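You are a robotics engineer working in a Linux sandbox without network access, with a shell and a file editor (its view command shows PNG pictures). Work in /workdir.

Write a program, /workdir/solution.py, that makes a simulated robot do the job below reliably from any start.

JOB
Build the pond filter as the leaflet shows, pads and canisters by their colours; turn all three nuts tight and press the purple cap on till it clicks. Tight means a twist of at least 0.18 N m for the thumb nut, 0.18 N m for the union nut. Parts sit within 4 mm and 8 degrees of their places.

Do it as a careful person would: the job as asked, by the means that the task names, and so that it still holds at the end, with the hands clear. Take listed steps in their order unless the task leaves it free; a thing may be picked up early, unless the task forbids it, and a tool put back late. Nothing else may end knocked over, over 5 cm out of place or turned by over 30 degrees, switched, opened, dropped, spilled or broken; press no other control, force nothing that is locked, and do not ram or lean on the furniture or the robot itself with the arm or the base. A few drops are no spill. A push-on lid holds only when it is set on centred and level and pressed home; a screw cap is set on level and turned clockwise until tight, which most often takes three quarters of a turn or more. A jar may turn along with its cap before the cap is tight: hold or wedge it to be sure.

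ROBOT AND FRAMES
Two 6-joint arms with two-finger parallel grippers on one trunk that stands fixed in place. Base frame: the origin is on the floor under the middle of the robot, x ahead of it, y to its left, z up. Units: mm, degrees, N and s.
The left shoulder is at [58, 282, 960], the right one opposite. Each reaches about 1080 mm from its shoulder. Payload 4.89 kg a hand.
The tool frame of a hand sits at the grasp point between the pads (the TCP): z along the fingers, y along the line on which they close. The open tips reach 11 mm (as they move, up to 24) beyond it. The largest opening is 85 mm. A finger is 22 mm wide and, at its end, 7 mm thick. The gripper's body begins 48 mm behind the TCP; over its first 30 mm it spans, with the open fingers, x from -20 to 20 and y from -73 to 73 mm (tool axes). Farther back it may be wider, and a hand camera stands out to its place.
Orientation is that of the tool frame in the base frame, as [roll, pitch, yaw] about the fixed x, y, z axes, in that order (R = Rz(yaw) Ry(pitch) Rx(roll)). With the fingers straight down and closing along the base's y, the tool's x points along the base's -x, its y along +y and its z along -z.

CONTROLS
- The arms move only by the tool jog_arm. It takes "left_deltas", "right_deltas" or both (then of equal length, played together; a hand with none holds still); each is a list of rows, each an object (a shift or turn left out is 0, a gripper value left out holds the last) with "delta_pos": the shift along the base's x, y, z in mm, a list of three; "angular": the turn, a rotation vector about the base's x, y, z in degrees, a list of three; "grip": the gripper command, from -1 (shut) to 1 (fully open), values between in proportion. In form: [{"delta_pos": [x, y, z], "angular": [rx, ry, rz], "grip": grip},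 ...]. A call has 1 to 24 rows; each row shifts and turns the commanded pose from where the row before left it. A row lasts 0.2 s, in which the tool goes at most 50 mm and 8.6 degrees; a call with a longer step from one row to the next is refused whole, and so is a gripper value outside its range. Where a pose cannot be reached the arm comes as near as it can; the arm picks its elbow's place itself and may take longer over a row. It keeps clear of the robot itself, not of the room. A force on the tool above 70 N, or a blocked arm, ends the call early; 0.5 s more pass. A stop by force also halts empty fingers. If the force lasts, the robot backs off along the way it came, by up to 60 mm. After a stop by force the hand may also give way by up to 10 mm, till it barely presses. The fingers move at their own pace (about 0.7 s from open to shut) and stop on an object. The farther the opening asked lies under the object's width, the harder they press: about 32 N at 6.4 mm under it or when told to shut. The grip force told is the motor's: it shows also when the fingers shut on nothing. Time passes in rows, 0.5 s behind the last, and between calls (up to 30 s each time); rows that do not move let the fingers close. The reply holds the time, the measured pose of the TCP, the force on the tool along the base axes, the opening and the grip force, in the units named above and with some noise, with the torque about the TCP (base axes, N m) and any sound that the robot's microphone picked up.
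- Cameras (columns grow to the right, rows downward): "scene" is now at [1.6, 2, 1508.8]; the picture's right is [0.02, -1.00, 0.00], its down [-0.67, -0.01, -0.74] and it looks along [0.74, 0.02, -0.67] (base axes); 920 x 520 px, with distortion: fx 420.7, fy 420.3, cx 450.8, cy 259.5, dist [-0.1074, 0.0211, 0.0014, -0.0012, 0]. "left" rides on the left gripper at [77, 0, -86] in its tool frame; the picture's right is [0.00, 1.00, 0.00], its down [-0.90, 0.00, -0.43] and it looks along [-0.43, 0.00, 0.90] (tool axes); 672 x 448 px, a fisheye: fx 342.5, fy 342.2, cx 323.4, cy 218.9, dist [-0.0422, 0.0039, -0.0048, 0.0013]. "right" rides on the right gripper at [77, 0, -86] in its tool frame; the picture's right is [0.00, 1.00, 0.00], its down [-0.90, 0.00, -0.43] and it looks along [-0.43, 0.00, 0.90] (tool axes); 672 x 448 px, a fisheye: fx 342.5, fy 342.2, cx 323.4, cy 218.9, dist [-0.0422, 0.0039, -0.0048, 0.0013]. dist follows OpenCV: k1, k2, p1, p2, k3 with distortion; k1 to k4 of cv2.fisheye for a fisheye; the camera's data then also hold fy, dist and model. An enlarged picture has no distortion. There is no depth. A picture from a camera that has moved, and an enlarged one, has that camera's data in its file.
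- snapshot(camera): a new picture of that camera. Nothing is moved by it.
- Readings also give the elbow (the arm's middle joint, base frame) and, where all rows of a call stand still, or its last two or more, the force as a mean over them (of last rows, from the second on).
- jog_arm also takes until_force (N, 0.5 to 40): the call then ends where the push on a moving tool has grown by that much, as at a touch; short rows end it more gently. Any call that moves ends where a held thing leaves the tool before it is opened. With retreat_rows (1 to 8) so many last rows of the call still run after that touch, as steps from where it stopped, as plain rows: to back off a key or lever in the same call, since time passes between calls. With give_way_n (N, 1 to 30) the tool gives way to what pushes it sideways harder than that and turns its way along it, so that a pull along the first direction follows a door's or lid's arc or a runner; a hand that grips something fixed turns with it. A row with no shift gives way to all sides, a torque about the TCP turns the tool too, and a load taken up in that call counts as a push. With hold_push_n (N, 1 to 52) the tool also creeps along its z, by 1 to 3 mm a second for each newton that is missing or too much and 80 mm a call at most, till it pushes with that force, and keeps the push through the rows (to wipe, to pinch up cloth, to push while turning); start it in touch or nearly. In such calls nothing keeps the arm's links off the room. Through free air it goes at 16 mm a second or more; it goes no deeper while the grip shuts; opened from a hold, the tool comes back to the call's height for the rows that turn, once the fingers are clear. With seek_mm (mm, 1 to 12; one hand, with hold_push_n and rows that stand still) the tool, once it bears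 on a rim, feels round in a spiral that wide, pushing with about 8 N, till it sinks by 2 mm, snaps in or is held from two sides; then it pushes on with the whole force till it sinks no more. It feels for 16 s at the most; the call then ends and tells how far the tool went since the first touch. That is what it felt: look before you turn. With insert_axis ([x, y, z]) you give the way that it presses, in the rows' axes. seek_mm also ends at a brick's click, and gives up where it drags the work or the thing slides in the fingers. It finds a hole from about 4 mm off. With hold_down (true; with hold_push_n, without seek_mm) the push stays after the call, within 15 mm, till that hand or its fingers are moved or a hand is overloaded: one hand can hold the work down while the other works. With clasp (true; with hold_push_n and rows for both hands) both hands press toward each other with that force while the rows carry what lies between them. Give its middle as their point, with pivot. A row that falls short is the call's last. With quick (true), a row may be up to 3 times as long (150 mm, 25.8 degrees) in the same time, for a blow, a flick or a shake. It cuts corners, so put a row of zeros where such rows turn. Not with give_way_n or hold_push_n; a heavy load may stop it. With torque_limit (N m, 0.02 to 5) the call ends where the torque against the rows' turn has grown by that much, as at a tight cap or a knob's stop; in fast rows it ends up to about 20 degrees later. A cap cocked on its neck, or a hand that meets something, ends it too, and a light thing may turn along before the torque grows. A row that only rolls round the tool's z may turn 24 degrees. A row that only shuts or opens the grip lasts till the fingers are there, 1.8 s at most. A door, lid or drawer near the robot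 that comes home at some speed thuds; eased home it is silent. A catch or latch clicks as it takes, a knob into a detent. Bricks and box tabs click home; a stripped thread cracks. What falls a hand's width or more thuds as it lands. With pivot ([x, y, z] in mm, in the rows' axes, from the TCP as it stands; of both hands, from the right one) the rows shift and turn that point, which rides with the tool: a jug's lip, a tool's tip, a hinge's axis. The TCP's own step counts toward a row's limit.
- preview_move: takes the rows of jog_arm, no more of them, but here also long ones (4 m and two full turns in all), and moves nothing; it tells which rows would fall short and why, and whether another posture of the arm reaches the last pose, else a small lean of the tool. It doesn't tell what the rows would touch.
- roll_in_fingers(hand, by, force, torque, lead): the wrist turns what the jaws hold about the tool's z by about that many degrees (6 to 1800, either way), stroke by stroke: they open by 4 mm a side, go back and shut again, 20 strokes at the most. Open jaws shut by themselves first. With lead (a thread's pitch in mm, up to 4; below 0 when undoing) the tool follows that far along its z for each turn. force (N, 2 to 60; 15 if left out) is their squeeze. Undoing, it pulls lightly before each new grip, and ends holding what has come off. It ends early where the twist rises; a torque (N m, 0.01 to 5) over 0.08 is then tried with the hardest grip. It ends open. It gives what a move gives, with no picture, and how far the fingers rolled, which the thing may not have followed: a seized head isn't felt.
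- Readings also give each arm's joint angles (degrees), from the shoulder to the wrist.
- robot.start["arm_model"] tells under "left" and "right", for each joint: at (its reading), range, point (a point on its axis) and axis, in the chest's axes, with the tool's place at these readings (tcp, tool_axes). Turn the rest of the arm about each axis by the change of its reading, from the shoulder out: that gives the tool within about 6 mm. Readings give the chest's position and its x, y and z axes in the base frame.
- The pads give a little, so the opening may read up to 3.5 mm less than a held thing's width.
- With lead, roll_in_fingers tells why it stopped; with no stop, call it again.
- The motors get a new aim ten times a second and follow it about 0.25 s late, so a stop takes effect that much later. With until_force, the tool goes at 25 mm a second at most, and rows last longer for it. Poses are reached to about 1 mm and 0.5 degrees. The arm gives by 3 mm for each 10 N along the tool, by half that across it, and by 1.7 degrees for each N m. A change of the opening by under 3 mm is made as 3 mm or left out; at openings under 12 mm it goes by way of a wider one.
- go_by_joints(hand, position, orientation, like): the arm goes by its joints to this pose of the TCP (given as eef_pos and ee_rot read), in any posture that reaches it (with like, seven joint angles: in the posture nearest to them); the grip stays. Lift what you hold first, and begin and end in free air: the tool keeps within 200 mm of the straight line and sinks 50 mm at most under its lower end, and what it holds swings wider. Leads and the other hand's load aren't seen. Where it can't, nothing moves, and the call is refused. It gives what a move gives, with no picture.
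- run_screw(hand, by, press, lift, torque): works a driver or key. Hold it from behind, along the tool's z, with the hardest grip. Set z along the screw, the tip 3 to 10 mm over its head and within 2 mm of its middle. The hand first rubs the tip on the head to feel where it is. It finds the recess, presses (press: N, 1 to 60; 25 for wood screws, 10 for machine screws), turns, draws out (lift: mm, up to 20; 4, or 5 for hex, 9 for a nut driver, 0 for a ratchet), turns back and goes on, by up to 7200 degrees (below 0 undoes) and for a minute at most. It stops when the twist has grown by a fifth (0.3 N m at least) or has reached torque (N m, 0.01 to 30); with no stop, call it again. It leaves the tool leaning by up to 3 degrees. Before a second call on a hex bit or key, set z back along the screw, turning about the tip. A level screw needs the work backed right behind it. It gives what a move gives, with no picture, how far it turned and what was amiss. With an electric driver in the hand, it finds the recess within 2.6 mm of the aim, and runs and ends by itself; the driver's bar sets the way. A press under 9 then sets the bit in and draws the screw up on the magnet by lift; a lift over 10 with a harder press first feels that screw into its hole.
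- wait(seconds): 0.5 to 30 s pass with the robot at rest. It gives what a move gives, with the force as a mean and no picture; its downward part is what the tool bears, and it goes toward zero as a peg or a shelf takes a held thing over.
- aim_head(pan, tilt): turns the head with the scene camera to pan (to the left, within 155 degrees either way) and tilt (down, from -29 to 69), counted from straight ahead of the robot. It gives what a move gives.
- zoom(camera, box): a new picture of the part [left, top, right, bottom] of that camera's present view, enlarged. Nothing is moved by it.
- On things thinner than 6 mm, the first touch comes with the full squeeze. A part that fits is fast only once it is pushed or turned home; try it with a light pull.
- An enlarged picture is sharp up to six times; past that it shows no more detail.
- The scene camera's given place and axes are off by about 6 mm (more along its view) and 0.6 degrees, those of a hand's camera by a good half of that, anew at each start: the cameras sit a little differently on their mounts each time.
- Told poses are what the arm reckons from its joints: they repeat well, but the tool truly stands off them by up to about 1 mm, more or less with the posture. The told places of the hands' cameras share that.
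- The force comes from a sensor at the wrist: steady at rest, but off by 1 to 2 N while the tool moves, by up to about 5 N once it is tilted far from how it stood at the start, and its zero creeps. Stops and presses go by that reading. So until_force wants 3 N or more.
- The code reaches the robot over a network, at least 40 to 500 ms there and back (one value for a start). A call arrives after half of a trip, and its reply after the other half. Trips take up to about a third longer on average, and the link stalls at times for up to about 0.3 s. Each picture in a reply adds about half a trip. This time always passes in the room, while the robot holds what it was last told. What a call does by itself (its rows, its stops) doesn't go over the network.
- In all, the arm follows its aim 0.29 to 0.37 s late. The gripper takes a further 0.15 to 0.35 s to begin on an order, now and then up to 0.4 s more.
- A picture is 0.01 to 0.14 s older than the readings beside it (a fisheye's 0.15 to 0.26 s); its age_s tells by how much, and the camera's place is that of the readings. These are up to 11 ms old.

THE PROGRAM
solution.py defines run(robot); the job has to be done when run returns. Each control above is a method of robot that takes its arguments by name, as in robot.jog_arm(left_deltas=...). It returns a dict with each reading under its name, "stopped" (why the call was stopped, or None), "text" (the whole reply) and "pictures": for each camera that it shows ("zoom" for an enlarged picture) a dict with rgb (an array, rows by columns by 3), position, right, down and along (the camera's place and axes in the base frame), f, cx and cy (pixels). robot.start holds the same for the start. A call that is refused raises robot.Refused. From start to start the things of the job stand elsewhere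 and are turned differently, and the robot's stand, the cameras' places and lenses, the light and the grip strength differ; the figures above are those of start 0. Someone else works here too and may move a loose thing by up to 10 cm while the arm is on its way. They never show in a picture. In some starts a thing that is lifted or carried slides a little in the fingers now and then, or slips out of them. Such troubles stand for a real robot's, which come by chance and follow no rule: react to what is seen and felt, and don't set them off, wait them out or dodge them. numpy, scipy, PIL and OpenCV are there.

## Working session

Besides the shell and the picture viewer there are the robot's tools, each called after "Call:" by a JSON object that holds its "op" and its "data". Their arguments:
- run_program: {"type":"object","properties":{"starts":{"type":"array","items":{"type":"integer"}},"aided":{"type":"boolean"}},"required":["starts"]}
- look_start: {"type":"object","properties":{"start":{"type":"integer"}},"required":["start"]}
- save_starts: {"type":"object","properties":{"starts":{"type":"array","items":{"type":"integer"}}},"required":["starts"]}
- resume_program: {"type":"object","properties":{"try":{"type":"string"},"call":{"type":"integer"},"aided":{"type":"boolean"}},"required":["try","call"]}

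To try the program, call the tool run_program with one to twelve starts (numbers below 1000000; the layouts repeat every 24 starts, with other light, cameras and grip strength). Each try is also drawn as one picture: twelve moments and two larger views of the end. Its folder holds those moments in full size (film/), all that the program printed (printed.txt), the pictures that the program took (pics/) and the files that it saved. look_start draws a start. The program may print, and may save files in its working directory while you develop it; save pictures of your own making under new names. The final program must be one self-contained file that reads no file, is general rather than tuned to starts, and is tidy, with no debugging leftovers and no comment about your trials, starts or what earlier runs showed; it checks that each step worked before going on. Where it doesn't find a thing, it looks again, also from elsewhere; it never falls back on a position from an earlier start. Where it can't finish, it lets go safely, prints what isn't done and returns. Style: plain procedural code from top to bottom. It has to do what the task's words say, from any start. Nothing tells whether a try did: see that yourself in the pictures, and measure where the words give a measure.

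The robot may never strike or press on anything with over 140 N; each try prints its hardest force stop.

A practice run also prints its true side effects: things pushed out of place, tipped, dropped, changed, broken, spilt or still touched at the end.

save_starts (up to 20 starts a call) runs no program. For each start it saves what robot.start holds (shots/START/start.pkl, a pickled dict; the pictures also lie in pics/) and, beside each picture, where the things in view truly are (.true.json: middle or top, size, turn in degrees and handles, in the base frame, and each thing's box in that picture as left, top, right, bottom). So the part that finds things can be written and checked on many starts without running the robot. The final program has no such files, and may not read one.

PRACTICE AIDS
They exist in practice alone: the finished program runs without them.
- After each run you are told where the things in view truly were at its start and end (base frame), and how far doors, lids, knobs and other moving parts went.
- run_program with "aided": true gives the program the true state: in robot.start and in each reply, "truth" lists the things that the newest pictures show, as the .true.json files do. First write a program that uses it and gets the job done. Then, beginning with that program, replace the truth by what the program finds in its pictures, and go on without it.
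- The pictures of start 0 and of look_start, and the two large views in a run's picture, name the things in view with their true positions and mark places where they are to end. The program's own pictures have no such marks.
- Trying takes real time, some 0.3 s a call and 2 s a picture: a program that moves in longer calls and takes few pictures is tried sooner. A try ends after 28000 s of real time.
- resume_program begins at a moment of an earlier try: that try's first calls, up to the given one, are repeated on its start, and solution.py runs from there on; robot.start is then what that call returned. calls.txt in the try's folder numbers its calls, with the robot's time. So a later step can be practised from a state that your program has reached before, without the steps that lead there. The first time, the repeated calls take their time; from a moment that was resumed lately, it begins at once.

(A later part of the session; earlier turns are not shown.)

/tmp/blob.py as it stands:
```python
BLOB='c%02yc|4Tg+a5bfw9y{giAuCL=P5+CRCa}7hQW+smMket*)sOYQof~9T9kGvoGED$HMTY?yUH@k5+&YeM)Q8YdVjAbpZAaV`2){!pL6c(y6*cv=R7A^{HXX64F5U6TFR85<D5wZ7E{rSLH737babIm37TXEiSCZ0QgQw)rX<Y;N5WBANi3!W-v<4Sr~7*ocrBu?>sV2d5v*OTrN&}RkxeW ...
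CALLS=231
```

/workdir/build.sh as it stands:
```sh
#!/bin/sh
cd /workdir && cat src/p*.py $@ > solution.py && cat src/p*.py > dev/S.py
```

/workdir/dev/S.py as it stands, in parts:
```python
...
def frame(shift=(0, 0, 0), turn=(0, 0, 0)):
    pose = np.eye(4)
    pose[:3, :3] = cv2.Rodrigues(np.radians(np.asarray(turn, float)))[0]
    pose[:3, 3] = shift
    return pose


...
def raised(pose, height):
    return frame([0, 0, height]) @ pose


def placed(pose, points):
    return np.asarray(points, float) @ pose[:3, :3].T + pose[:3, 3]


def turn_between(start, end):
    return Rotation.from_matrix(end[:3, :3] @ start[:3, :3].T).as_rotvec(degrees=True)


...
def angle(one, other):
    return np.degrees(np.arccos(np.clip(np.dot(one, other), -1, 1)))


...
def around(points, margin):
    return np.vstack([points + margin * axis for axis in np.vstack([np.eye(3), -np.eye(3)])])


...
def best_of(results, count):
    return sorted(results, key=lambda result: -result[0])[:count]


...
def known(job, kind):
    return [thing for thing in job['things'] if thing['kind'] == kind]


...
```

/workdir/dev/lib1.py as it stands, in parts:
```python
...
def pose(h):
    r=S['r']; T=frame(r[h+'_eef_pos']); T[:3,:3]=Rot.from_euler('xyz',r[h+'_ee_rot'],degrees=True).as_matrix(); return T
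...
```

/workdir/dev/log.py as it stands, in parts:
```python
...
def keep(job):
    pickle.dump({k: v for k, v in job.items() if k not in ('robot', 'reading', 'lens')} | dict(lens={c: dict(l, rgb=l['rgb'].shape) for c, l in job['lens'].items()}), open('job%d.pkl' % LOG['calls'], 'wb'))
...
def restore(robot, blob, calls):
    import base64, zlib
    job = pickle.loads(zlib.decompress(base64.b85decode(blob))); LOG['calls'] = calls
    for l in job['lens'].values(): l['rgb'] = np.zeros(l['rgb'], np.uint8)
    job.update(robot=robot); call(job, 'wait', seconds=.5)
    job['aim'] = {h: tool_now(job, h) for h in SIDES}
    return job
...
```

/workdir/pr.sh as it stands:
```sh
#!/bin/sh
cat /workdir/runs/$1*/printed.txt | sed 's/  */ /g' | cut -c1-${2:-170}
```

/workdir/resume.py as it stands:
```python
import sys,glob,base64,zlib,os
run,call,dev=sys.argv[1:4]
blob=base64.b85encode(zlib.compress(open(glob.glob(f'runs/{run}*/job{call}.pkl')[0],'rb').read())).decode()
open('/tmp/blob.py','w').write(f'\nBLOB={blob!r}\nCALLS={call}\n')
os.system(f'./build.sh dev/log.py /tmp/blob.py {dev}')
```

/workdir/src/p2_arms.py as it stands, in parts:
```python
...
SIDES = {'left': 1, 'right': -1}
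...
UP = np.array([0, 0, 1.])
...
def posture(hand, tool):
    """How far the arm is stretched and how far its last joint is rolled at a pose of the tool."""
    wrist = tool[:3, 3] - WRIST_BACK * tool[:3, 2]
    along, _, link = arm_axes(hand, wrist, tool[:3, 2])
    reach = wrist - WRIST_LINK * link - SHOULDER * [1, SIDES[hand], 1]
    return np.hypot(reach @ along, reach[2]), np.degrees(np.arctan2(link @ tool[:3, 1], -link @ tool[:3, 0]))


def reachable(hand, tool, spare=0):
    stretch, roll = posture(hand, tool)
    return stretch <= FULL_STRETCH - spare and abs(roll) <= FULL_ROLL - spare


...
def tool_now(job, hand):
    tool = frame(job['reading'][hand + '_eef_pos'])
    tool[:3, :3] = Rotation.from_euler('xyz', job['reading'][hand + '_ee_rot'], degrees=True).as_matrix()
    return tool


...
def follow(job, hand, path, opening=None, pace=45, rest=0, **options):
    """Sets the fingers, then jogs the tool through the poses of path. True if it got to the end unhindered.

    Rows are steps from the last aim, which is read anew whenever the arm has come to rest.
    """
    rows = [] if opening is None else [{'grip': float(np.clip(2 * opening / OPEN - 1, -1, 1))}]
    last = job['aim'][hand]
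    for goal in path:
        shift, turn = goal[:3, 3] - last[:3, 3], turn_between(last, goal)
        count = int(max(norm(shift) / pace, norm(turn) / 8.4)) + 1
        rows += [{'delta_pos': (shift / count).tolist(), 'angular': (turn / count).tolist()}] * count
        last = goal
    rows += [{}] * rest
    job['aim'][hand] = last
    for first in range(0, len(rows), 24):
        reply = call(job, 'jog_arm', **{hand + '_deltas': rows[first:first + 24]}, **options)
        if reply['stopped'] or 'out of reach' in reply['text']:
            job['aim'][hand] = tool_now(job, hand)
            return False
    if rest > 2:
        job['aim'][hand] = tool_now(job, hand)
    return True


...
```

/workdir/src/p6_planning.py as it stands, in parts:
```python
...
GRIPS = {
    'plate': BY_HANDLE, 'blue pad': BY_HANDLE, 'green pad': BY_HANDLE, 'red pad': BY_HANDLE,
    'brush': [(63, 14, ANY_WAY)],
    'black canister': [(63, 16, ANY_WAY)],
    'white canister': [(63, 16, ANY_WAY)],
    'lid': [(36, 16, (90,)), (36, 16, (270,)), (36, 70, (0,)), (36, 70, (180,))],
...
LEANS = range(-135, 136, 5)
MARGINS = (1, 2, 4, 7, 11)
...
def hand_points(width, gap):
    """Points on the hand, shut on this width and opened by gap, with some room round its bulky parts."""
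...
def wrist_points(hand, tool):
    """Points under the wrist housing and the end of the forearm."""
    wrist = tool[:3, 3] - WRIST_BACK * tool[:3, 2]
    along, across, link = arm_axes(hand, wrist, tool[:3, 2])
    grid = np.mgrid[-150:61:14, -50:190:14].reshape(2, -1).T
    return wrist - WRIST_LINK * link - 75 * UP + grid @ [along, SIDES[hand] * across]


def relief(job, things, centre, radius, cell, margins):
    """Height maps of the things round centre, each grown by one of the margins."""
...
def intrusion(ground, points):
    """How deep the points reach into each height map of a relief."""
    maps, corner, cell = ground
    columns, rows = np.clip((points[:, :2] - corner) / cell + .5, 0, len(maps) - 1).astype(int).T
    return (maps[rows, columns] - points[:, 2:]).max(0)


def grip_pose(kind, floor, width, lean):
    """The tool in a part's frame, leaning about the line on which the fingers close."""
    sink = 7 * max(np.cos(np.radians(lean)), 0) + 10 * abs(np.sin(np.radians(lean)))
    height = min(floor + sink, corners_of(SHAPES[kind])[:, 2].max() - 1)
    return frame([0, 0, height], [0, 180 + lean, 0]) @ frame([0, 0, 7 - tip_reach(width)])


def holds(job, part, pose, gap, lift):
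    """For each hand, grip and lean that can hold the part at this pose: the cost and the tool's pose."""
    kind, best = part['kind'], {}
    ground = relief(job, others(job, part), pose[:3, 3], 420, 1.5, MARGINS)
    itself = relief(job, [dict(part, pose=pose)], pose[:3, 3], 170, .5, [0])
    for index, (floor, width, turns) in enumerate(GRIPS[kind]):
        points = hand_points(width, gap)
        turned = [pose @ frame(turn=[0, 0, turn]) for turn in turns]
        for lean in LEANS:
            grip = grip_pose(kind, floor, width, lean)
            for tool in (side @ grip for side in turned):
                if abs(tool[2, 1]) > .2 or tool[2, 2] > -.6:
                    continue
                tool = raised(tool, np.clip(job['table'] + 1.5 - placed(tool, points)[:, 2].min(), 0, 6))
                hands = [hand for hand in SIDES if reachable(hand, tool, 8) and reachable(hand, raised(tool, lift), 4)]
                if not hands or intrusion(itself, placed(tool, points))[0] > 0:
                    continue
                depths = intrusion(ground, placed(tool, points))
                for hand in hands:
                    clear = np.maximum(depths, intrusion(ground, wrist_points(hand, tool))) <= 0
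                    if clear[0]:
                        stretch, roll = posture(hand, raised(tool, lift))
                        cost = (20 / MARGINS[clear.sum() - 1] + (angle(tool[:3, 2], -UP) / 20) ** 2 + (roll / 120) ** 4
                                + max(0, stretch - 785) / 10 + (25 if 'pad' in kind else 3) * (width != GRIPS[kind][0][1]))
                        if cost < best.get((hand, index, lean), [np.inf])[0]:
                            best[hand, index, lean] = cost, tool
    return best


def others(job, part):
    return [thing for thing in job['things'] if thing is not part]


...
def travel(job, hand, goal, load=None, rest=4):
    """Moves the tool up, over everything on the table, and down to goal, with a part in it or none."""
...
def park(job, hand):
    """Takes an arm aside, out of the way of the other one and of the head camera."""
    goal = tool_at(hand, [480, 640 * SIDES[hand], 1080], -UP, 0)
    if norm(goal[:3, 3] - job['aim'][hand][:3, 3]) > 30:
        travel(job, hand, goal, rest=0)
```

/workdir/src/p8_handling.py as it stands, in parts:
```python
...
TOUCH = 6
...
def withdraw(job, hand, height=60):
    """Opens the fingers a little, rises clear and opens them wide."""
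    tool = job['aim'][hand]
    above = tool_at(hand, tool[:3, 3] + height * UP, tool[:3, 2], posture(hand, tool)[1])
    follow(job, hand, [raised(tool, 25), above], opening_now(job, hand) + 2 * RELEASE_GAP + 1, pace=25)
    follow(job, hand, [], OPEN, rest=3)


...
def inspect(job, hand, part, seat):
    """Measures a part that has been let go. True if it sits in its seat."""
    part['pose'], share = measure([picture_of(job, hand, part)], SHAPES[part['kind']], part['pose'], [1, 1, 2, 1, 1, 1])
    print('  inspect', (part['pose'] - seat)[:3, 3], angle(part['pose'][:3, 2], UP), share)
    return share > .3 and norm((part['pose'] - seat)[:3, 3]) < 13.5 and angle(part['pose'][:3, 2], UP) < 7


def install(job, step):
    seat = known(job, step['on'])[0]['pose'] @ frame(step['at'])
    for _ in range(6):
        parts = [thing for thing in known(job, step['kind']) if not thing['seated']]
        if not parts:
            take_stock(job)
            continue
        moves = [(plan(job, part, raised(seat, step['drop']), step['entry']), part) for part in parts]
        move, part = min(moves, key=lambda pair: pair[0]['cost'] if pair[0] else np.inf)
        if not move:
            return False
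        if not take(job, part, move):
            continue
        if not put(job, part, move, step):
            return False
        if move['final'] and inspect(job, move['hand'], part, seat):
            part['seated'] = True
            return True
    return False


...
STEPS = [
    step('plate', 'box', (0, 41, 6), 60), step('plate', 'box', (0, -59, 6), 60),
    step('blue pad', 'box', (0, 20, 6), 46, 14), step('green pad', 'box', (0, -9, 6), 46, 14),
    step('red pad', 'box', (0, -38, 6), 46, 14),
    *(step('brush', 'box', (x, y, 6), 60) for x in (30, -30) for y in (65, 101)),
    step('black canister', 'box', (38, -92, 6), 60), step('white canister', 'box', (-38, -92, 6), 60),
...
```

```bash
cd /workdir && ./pr.sh 014 400
```

```text
645.0 None [-0.23, -0.26, 0.02] [-0.4, -3.3, -1.1] 28.1 867.3 139.7 [(-17.0, 812.0)] []
654.7 None [0.02, -0.38, 0.03] [-1.7, -3.8, -1.5] 27.4 866.2 139.8 [(63.0, 811.0)] []
 !! 238 stopped in row 11 (right hand): the torque grew by the amount asked; the commanded pose is now the measured one []
662.8 stopped in row 11 (right hand): the torque grew by the amount asked; the commanded pose is now the measured one [0.24, 0.11, -0.12] [-0.5, -1.5, -0.6] 27.8 866.2 14.9 [(-85.0, 811.0)] ['stopped in row 11 (right hand): the torque grew by the amount asked; the commanded pose is now the measured one']
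669.3 None [-0.35, 0.21, -0.03] [-1.0, -1.6, -0.9] 28.1 866.5 -141.4 [(-85.0, 811.0)] []
671.1 None [-0.09, 0.01, 0.14] [-4.2, -3.1, -0.2] 28.1 866.5 -139.7 [(-87.0, 811.0)] []
672.9 None [-0.2, -0.02, 0.2] [-3.2, -1.7, -1.4] 28.1 866.5 -137.4 [(-89.0, 811.0)] []
674.9 None [-0.36, 0.12, 0.2] [-4.4, -3.3, -0.4] 28.1 866.5 -135.7 [(-90.0, 811.0)] []
676.7 None [-0.09, -0.05, 0.2] [-2.5, -3.3, -1.0] 28.1 866.4 -133.5 [(-92.0, 811.0)] []
678.6 None [-0.16, -0.1, 0.24] [-1.6, -2.8, 0.1] 28.1 866.4 -130.5 [(-95.0, 811.0)] []
680.4 None [-0.5, 0.22, 0.18] [0.6, -2.3, -0.4] 28.1 866.4 -127.6 [(-97.0, 811.0)] []
682.2 None [-0.24, 0.01, 0.25] [0.7, -2.7, -0.5] 28.1 866.4 -124.6 [(-99.0, 811.0)] []
684.0 None [-0.1, -0.1, 0.24] [-0.4, -3.2, -1.0] 27.8 866.4 -121.8 [(-100.0, 811.0)] []
685.9 None [-0.22, 0.07, 0.22] [-2.6, -3.1, -1.4] 27.4 866.3 -116.5 [(-100.0, 811.0)] []
687.6 None [-0.35, 0.14, 0.39] [-3.4, -1.0, -1.3] 27.4 866.3 -111.9 [(-103.0, 811.0)] []
689.4 None [-0.09, -0.06, 0.46] [-4.3, -4.1, -1.1] 27.4 866.2 -106.6 [(-107.0, 811.0)] []
691.2 None [-0.15, 0.18, 0.57] [-0.8, -1.0, 0.2] 27.8 866.2 -96.7 [(-113.0, 811.0)] []
693.0 None [-0.16, 0.01, 0.42] [-2.4, -1.3, -0.7] 28.1 866.0 -86.6 [(-114.0, 811.0)] []
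694.8 None [-0.05, 0.11, 0.2] [-3.3, -1.7, -0.7] 27.8 865.6 -76.1 [(-114.0, 811.0)] []
696.8 None [-0.16, 0.02, 0.45] [-0.1, -0.5, -1.1] 28.1 865.1 -56.5 [(-115.0, 811.0)] []
699.5 None [-0.1, 0.14, 0.51] [0.7, 1.5, -0.8] 27.8 865.0 -36.4 [(-115.0, 811.0)] []
702.2 None [-0.04, 0.01, 0.26] [-4.2, 0.7, -0.8] 27.8 865.1 -15.9 [(-116.0, 811.0)] []
704.0 None [0.27, 0.09, 0.4] [-0.5, 0.5, -2.3] 28.1 865.8 3.7 [(-116.0, 811.0)] []
706.8 None [-0.08, -0.04, 0.01] [-0.2, 0.6, -1.4] 38.5 865.8 4.5 [(-116.0, 811.0)] []
 
```

```bash
cd /workdir && python - <<'E'
s=open('src/p6_planning.py').read()
a=s.index("def holds("); b=s.index("def others(")
s=s[:a]+'''def possible_holds(job, part, pose, gap, lift):
    """Yields each hold of the part at this pose that is in reach and clear of everything around.

    A hold is given as its way (hand, grip and lean), its turn, a cost and the pose of the tool.
    """
    kind = part['kind']
    ground = relief(job, others(job, part), pose[:3, 3], 420, 1.5, MARGINS)
    itself = relief(job, [dict(part, pose=pose)], pose[:3, 3], 170, .5, [0])
    for index, (floor, width, turns) in enumerate(GRIPS[kind]):
        points = hand_points(width, gap)
        turned = {turn: pose @ frame(turn=[0, 0, turn]) for turn in turns}
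        awkward = (25 if 'pad' in kind else 3) * (width != GRIPS[kind][0][1])
        for lean in LEANS:
            grip = grip_pose(kind, floor, width, lean)
            for turn in turns:
                tool = turned[turn] @ grip
                if abs(tool[2, 1]) > .2 or tool[2, 2] > -.6:
                    continue
                tool = raised(tool, np.clip(job['table'] + 1.5 - placed(tool, points)[:, 2].min(), 0, 6))
                hands = [hand for hand in SIDES if reachable(hand, tool, 8) and reachable(hand, raised(tool, lift), 4)]
                if not hands or intrusion(itself, placed(tool, points))[0] > 0:
                    continue
                depths = intrusion(ground, placed(tool, points))
                for hand in hands:
                    clear = np.maximum(depths, intrusion(ground, wrist_points(hand, tool))) <= 0
                    if clear[0]:
                        stretch, roll = posture(hand, raised(tool, lift))
                        cost = (20 / MARGINS[clear.sum() - 1] + (angle(tool[:3, 2], -UP) / 20) ** 2 + (roll / 120) ** 4
                                + max(0, stretch - 785) / 10 + awkward)
                        yield (hand, index, lean), turn, cost, tool


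def holds(job, part, pose, gap, lift):
    """For each way of holding the part at this pose, the lowest cost and the pose of the tool."""
    ranked = sorted(possible_holds(job, part, pose, gap, lift), key=lambda hold: -hold[2])
    return {way: (cost, tool) for way, _, cost, tool in ranked}


'''+s[b:]
open('src/p6_planning.py','w').write(s)
s=open('src/p2_arms.py').read()
s=s.replace("norm(turn) / 8.4))","norm(turn) / (23 if options.get('quick') else 8.4)))")
open('src/p2_arms.py','w').write(s)
s=open('src/p8_handling.py').read()
a=s.index("def install(")
s=s[:a]+'''def best_stroke(job, nut, seat):
    """The hand and its grips, in the nut's frame, along the longest clockwise sweep that it can make."""
    rolls = {(way, turn): posture(way[0], tool)[1] for way, turn, _, tool in possible_holds(job, nut, seat, 4.5, 35)}
    strokes = []
    for way, first in rolls:
        turns = [first]
        while len(turns) < 12 and abs(rolls.get((way, (turns[-1] - 15) % 360), 999) - rolls[way, turns[-1] % 360]) < 60:
            turns.append(turns[-1] - 15)
        strokes.append((len(turns) - (way[2] / 17) ** 2, way, np.arange(first, turns[-1] - 1, -7.5)))
    _, (hand, _, lean), turns = best_of(strokes, 1)[0]
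    grip = grip_pose(nut['kind'], *GRIPS[nut['kind']][0][:2], lean)
    print('  stroke', hand, lean, turns[0], turns[-1])
    return hand, [frame(turn=[0, 0, turn]) @ grip for turn in turns]


def tighten(job, nut, seat, pitch):
    """Runs a nut down its thread, stroke by stroke, until it twice resists the full twist."""
    hand, grips = best_stroke(job, nut, seat)
    width, axis = GRIPS[nut['kind']][0][1], frame(nut['pose'][:3, 3])
    park(job, next(other for other in SIDES if other != hand))
    travel(job, hand, raised(axis @ grips[0], 28))
    follow(job, hand, [raised(axis @ grips[0], 20), axis @ grips[0]], width + 9, until_force=TOUCH)
    resisted = 0
    for _ in range(40):
        lower = raised(axis, -min(pitch * (len(grips) - 1) / 48, axis[2, 3] - seat[2, 3]))
        path = [pose @ grip for pose, grip in zip(np.linspace(axis, lower, len(grips)), grips)]
        if follow(job, hand, path[1:], 0, torque_limit=.27):
            axis, resisted = lower, 0
        else:
            resisted += 1
        done = int(np.argmin([norm(turn_between(tool, job['aim'][hand])) for tool in path]))
        r = job['reading']; print('   stroke', done, resisted, r[hand + '_torque'], r[hand + '_ft_force'], r[hand + '_width'], (tool_now(job, hand) - path[done])[:3, 3])
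        follow(job, hand, [axis @ grip for grip in grips[:max(done, 1):3][::-1]], width + 9, quick=True)
        if resisted == 2:
            break
    withdraw(job, hand)
    inspect(job, hand, nut, seat)
    return resisted == 2


'''+s[a:]
open('src/p8_handling.py','w').write(s)
E
cat > dev/e8.py <<'E'
@guarded
def run(robot):
    global LEANS
    job = restore(robot,BLOB,CALLS); h='right'
    def tr(k): print('   truth',[(t['centre'],t['yaw'],t['tilt'],t['foot_top_z'],t['size']) for t in call(job,'snapshot',camera='scene')['truth'] if k in t['name']])
    seat=lambda s:known(job,s['on'])[0]['pose']@frame(s['at'])
    near=lambda s:min(known(job,s['kind']),key=lambda t:norm((t['pose']-seat(s))[:3,3]))
    A=LEANS; LEANS=[-20,20]
    tighten(job,near(STEPS[12]),seat(STEPS[12]),1); tr('thumb'); LEANS=A
    install(job,STEPS[13]); tr('thumb'); tighten(job,near(STEPS[13]),seat(STEPS[13]),1); tr('thumb')
    install(job,STEPS[14]); tr('tail')
    install(job,STEPS[15]); tr('union'); keep(job)
E
python resume.py 012 231 dev/e8.py
```

```text
(no output)
```

Call:
{"op": "resume_program", "data": {"try": "012_start0", "call": 231, "aided": true}}

```text
start 0: the program ran to its end; ended at 920 s after 131 calls; force stops 0; side effects: none; picture: runs/015_start0/film.png
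truly, at the start (base frame, mm): filter brush middle [690.0, 200.0, 781.0], turned 145.0 degrees; filter brush middle [724.0, 411.0, 781.0], turned -7.0 degrees; filter brush middle [667.0, 332.0, 781.0], turned -127.0 degrees; filter brush middle [723.0, 510.0, 781.0], turned 141.0 degrees; slotted plate middle [992.0, 363.0, 787.0], turned -116.0 degrees; slotted plate middle [970.0, 320.0, 787.0], turned -116.0 degrees; coarse foam pad middle [747.0, 240.0, 781.0], turned 6.0 degrees; medium foam pad middle [867.0, 191.0, 781.0], turned -93.0 degrees; fine foam pad middle [803.0, 292.0, 781.0], turned 0.0 degrees; zeolite canister middle [697.0, -240.0, 781.0], turned 154.0 degrees; carbon canister middle [718.0, -406.0, 781.0], turned 136.0 degrees; filter lid middle [715.0, 0.0, 769.0], turned -90.0 degrees; quartz sleeve middle [785.0, -217.0, 792.0], turned -72.0 degrees; ultraviolet lamp middle [945.0, -314.0, 796.0], turned -71.0 degrees; hose tail middle [967.0, -379.0, 794.0], turned -71.0 degrees; thumb nut middle [713.0, -344.0, 753.0], turned 177.0 degrees
truly, at the end (base frame, mm): filter lid middle [889.0, -1.0, 835.0], turned -90.0 degrees; ultraviolet lamp middle [945.0, -314.0, 796.0], turned -71.0 degrees; hose tail middle [890.0, 82.0, 865.0], turned 14.0 degrees; thumb nut middle [890.0, -142.0, 834.0], turned -107.0 degrees; thumb nut middle [891.0, 140.0, 834.0], turned 71.0 degrees; union nut middle [890.0, 83.0, 856.0], turned -150.0 degrees; filter tank middle [890.0, -1.0, 781.0], turned -90.0 degrees; filter leaflet middle [1075.0, 31.0, 873.0], turned -88.0 degrees; plate holder middle [982.0, 344.0, 750.0], turned -116.0 degrees; tube holder middle [945.0, -314.0, 760.0], turned -71.0 degrees
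```

```bash
cd /workdir && ./pr.sh 015 190
```

```text
 stroke right -20 90.0 -75.0
 stroke 22 0 [-0.18, -0.07, 0.02] [-1.0, -2.7, 0.3] 28.1 [ 0.13 -1.77 0.01]
 stroke 22 0 [-0.03, -0.18, 0.05] [-1.8, -1.9, 0.1] 27.4 [-0.27 -1.57 0.17]
 stroke 22 0 [-0.07, -0.04, 0.02] [-0.1, -2.0, -0.3] 28.1 [-0.37 -1.17 0.53]
 stroke 22 0 [-0.11, -0.01, -0.01] [-0.7, -1.0, -0.3] 27.4 [ 0.03 -1.37 1.09]
 stroke 22 0 [-0.21, -0.02, -0.02] [0.5, 1.9, 0.0] 28.1 [ 0.03 -0.97 1.75]
 stroke 22 0 [-0.11, 0.16, 0.03] [1.1, 2.3, 0.0] 27.4 [-0.17 -0.97 2.2 ]
 stroke 22 0 [-0.07, -0.09, 0.03] [-1.9, 1.4, -0.1] 28.1 [-0.07 -0.97 2.66]
 stroke 22 0 [-0.02, -0.03, 0.0] [1.0, 0.8, 0.2] 27.4 [ 0.23 -1.17 3.22]
 stroke 22 0 [-0.13, 0.29, 0.01] [0.9, 3.2, 0.4] 28.1 [ 0.23 -1.27 3.78]
 stroke 22 0 [-0.05, -0.05, 0.05] [-1.0, 2.9, 0.5] 27.4 [ 0.53 -0.87 3.84]
 stroke 22 0 [-0.04, -0.02, -0.01] [1.0, 1.5, -0.5] 28.1 [ 0.53 -1.67 4.3 ]
 stroke 22 0 [-0.06, -0.01, -0.02] [0.7, 2.1, -0.5] 27.4 [ 0.73 -1.47 5.25]
 stroke 22 0 [-0.01, 0.04, -0.01] [-0.1, 2.0, 0.3] 28.1 [ 0.73 -1.27 5.01]
 !! 261 stopped in row 5 (right hand): the torque grew by the amount asked; the commanded pose is now the measured one []
 stroke 3 1 [0.07, -0.14, -0.22] [1.0, 0.6, -2.3] 27.4 [ 0.93 -1.69 5.48]
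 !! 263 stopped in row 4 (right hand): the torque grew by the amount asked; the commanded pose is now the measured one []
 stroke 1 2 [0.12, -0.03, -0.25] [2.8, 0.5, -1.3] 27.4 [0.71 0.59 0.23]
 m 0 thumb nut [-0.02 -1.87 -1.58 -1.73 -0.04 -0.01] 0.42
 inspect [-0.56 -2.32 5.12] 1.2675995132388422 0.4217472570793179
 truth [([890.0, -142.0, 834.0], -107.0, 0, [811.0, 858.0], [28.0, 28.0, 47.0]), ([836.0, -383.0, 753.0], 159.0, 87, [738.0, 769.0], [28.0, 28.0, 47.0])]
 plan thumb nut [ 812. -374. 752.] ('32.1', ('right', 0, -85), False, [676.0, 131.0, 752.0]) 3.2s
 m 1 thumb nut [ 1.85 -0.54 -0.04 -0. -0. 0.27] 0.67
 take True 28.1 31.7
 m 2 thumb nut [ 0.86 0.16 0.66 -0. -0.75 -0.24] 0.71
 m 2 thumb nut [ 0.75 0.16 1.03 0. -0.76 -0.25] 0.74
 stop above goal [-0.03 0.43 -0.96] [0.2, 0.0, 0.2]
 plan thumb nut [675. 131. 751.] ('13.5', ('left', 0, -45), True, [890.0, 141.0, 810.0]) 0.4s
 m 3 thumb nut [-2.72 2.42 -0.02 0. -0. 0.53] 0.73
 take True 26.6 31.4
 m 4 thumb nut [ 1.29 0.14 0.99 -0.17 1.61 0.15] 0.64
 m 4 thumb nut [-0.16 0.15 3.78 -0.16 3.85 0.16] 0.63
 stop above goal [0.28 0.06 7.73] [0.3, 1.5, 3.8]
 m 5 thumb nut [ 0.12 0.21 -0.65 -0.32 -0.06 -0. ] 0.62
 inspect [0.44 0.11 7.08] 0.41374594357927746 0.6222987953647676
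== thumb nut (0, 141, 70) True call 295 t=707
 truth [([890.0, -141.0, 834.0], -107.0, 0, [811.0, 858.0], [28.0, 28.0, 47.0]), ([890.0, 141.0, 840.0], 74.0, 0, [817.0, 864.0], [28.0, 28.0, 47.0])]
 stroke left 0 0.0 -165.0
 stroke 22 0 [-0.13, 0.39, 0.05] [-2.5, 1.3, 2.3] 27.4 [-0.93 -0.24 0.02]
 stroke 22 0 [-0.19, 0.19, 0.05] [-2.9, 1.6, 1.5] 28.1 [-0.83 -0.24 -0.23]
 stroke 22 0 [-0.09, 0.04, 0.03] [-3.2, 1.2, 1.4] 27.4 [-0.33 -0.24 0.73]
 stroke 22 0 [-0.09, 0.16, 0.03] [-3.2, 1.6, 1.5] 28.1 [-0.53 -0.14 1.19]
 stroke 22 0 [-0.13, 0.11, 0.01] [0.5, 1.1, -0.4] 27.4 [-0.23 -0.14 1.55]
 stroke 22 0 [-0.1, 0.21, 0.04] [1.2, 0.9, 1.5] 28.1 [-0.23 -0.04 2.21]
 stroke 22 0 [-0.09, 0.16, -0.01] [0.8, 0.7, 0.9] 27.4 [-0.23 0.06 2.57]
 stroke 22 0 [-0.09, 0.14, 0.02] [1.2, 0.6, 1.3] 28.1 [0.07 0.06 3.32]
 stroke 22 0 [-0.12, 0.08, -0.02] [0.1, 1.0, -0.7] 27.4 [-0.43 0.06 2.98]
 stroke 22 0 [-0.13, 0.06, 0.0] [0.5, 1.2, 0.8] 28.1 [-0.13 0.06 4.14]
 stroke 22 0 [-0.12, 0.06, 0.02] [0.6, 0.8, 1.1] 27.4 [0.27 0.26 4.8 ]
 stroke 22 0 [-0.02, 0.14, 0.04] [0.7, 0.3, 1.3] 28.1 [-0.43 -0.14 4.86]
 stroke 22 0 [-0.21, 0.09, 0.0] [0.1, 0.7, 0.1] 27.4 [-0.23 -0.04 5.22]
 !! 326 stopped in row 5 (left hand): the torque grew by the amount asked; the commanded pose is now the measured one []
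 stroke 2 1 [-0.51, 0.26, -0.25] [0.5, 1.7, 1.8] 28.1 [-0.13 -0.34 5.66]
 !! 328 stopped in row 4 (left hand): the torque grew by the amount asked; the commanded pose is now the measured one []
 stroke 0 2 [0.26, 0.12, -0.26] [1.7, 0.4, 1.2] 27.4 [ 0.07 -0.14 -0.08]
 m 6 thumb nut [-0.18 -0.08 -4.72 0.16 0.12 0.09] 0.61
 inspect [0.19 0.11 2.35] 0.23848346655202546 0.6065063445670839
 truth [([890.0, -141.0, 834.0], -107.0, 0, [811.0, 858.0], [28.0, 28.0, 47.0]), ([891.0, 141.0, 834.0], 71.0, 0, [811.0, 858.0], [28.0, 28.0, 47.0])]
 plan hose tail [ 967. -379. 769.] ('6.5', ('right', 0, -20), True, [890.0, 82.0, 840.0]) 0.4s
 m 7 hose tail [ 0.17 -0.17 0.03 -0.28 -0.06 -0. ] 0.63
 take True 15.2 32.0
 m 8 hose tail [ 0.46 0.2 0.18 -0.33 0.29 0.11] 0.73
 m 8 hose tail [ 0.43 0.2 0.24 -0.34 0.34 0.11] 0.73
 stop above goal [-0.31 -0.1 -0.07] [0.9, 0.5, 3.1]
 m 9 hose tail [-0.49 -0.44 0.65 -0.21 0.1 -0. ] 0.71
 inspect [-0.84 -0.63 0.58] 0.4252369378395638 0.7079473633973281
== hose tail (0, 83, 34.1) True call 347 t=888
 truth [([890.0, 82.0, 865.0], 14.0, 0, [840.0, 891.0], [24.0, 24.0, 51.0])]
 plan union nut [ 830. -456. 740.] ('10.0', ('right', 0, -25), True, [890.0, 82.0, 839.0]) 0.6s
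 m 10 union nut [ 1.62 -0.99 -0.16 0. 0. 0. ] 0.76
 take True 35.1 31.2
 m 11 union nut [-0.21 0.26 1.51 -0.1 1.69 0.04] 0.69
 m 11 union nut [-0.92 0.13 1.58 -0.51 6.42 0.27] 0.61
 stop above goal [-0.23 0.44 6.8 ] [0.7, 0.4, -4.9]
 m 12 union nut [-0.41 0.06 0.19 0.28 -0.06 0. ] 0.79
 inspect [-0.63 0.55 6.99] 0.39543034851299763 0.7920936179070972
== union nut (0, 83, 33) True call 361 t=919
 truth [([890.0, 83.0, 856.0], -150.0, 0, [847.0, 865.0], [36.0, 36.0, 18.0])]
 
```

```bash
cd /workdir && ls && ls src dev runs | head -100 && wc -l src/*.py && cat build.sh resume.py pr.sh
```

```text
build.sh
dev
pics
pr.sh
resume.py
runs
shots
solution.py
src
start0
t1.py
t2.py
t3.py
t4.py
t5.py
t6.py
t7.py
dev:
S.py
cal7.pkl
dv.py
e1.py
e2.py
e3.py
e4.py
e5.py
e6.py
e7.py
e8.py
f1.py
f2.py
f3.py
f4.py
f5.py
g1.py
g2.py
g3.py
g4.py
g5.py
g6.py
lib0.py
lib1.py
log.py
mont.py
par1.pkl
par2.pkl
par3.pkl
par4cam.pkl
par4tcp.pkl
show.py
things0.pkl
things3.pkl
vis0.py

runs:
002_start0
003_start0
004_start0
005_start0
006_start0
007_start0
007_start1
007_start10
007_start15
007_start16
007_start2
007_start3
007_start4
007_start5
007_start6
007_start7
007_start9
008_start0
009_start0
010_start0
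011_start0
012_start0
013_start0
014_start0
015_start0

src:
p1_shapes.py
p2_arms.py
p3_pictures.py
p4_edges.py
p5_search.py
p6_planning.py
p7_setup.py
p8_handling.py
  197 src/p1_shapes.py
   97 src/p2_arms.py
   64 src/p3_pictures.py
  104 src/p4_edges.py
  188 src/p5_search.py
  206 src/p6_planning.py
   78 src/p7_setup.py
  188 src/p8_handling.py
 1122 total
#!/bin/sh
cd /workdir && cat src/p*.py $@ > solution.py && cat src/p*.py > dev/S.py
import sys,glob,base64,zlib,os
run,call,dev=sys.argv[1:4]
blob=base64.b85encode(zlib.compress(open(glob.glob(f'runs/{run}*/job{call}.pkl')[0],'rb').read())).decode()
open('/tmp/blob.py','w').write(f'\nBLOB={blob!r}\nCALLS={call}\n')
os.system(f'./build.sh dev/log.py /tmp/blob.py {dev}')
#!/bin/sh
cat /workdir/runs/$1*/printed.txt | sed 's/  */ /g' | cut -c1-${2:-170}
```

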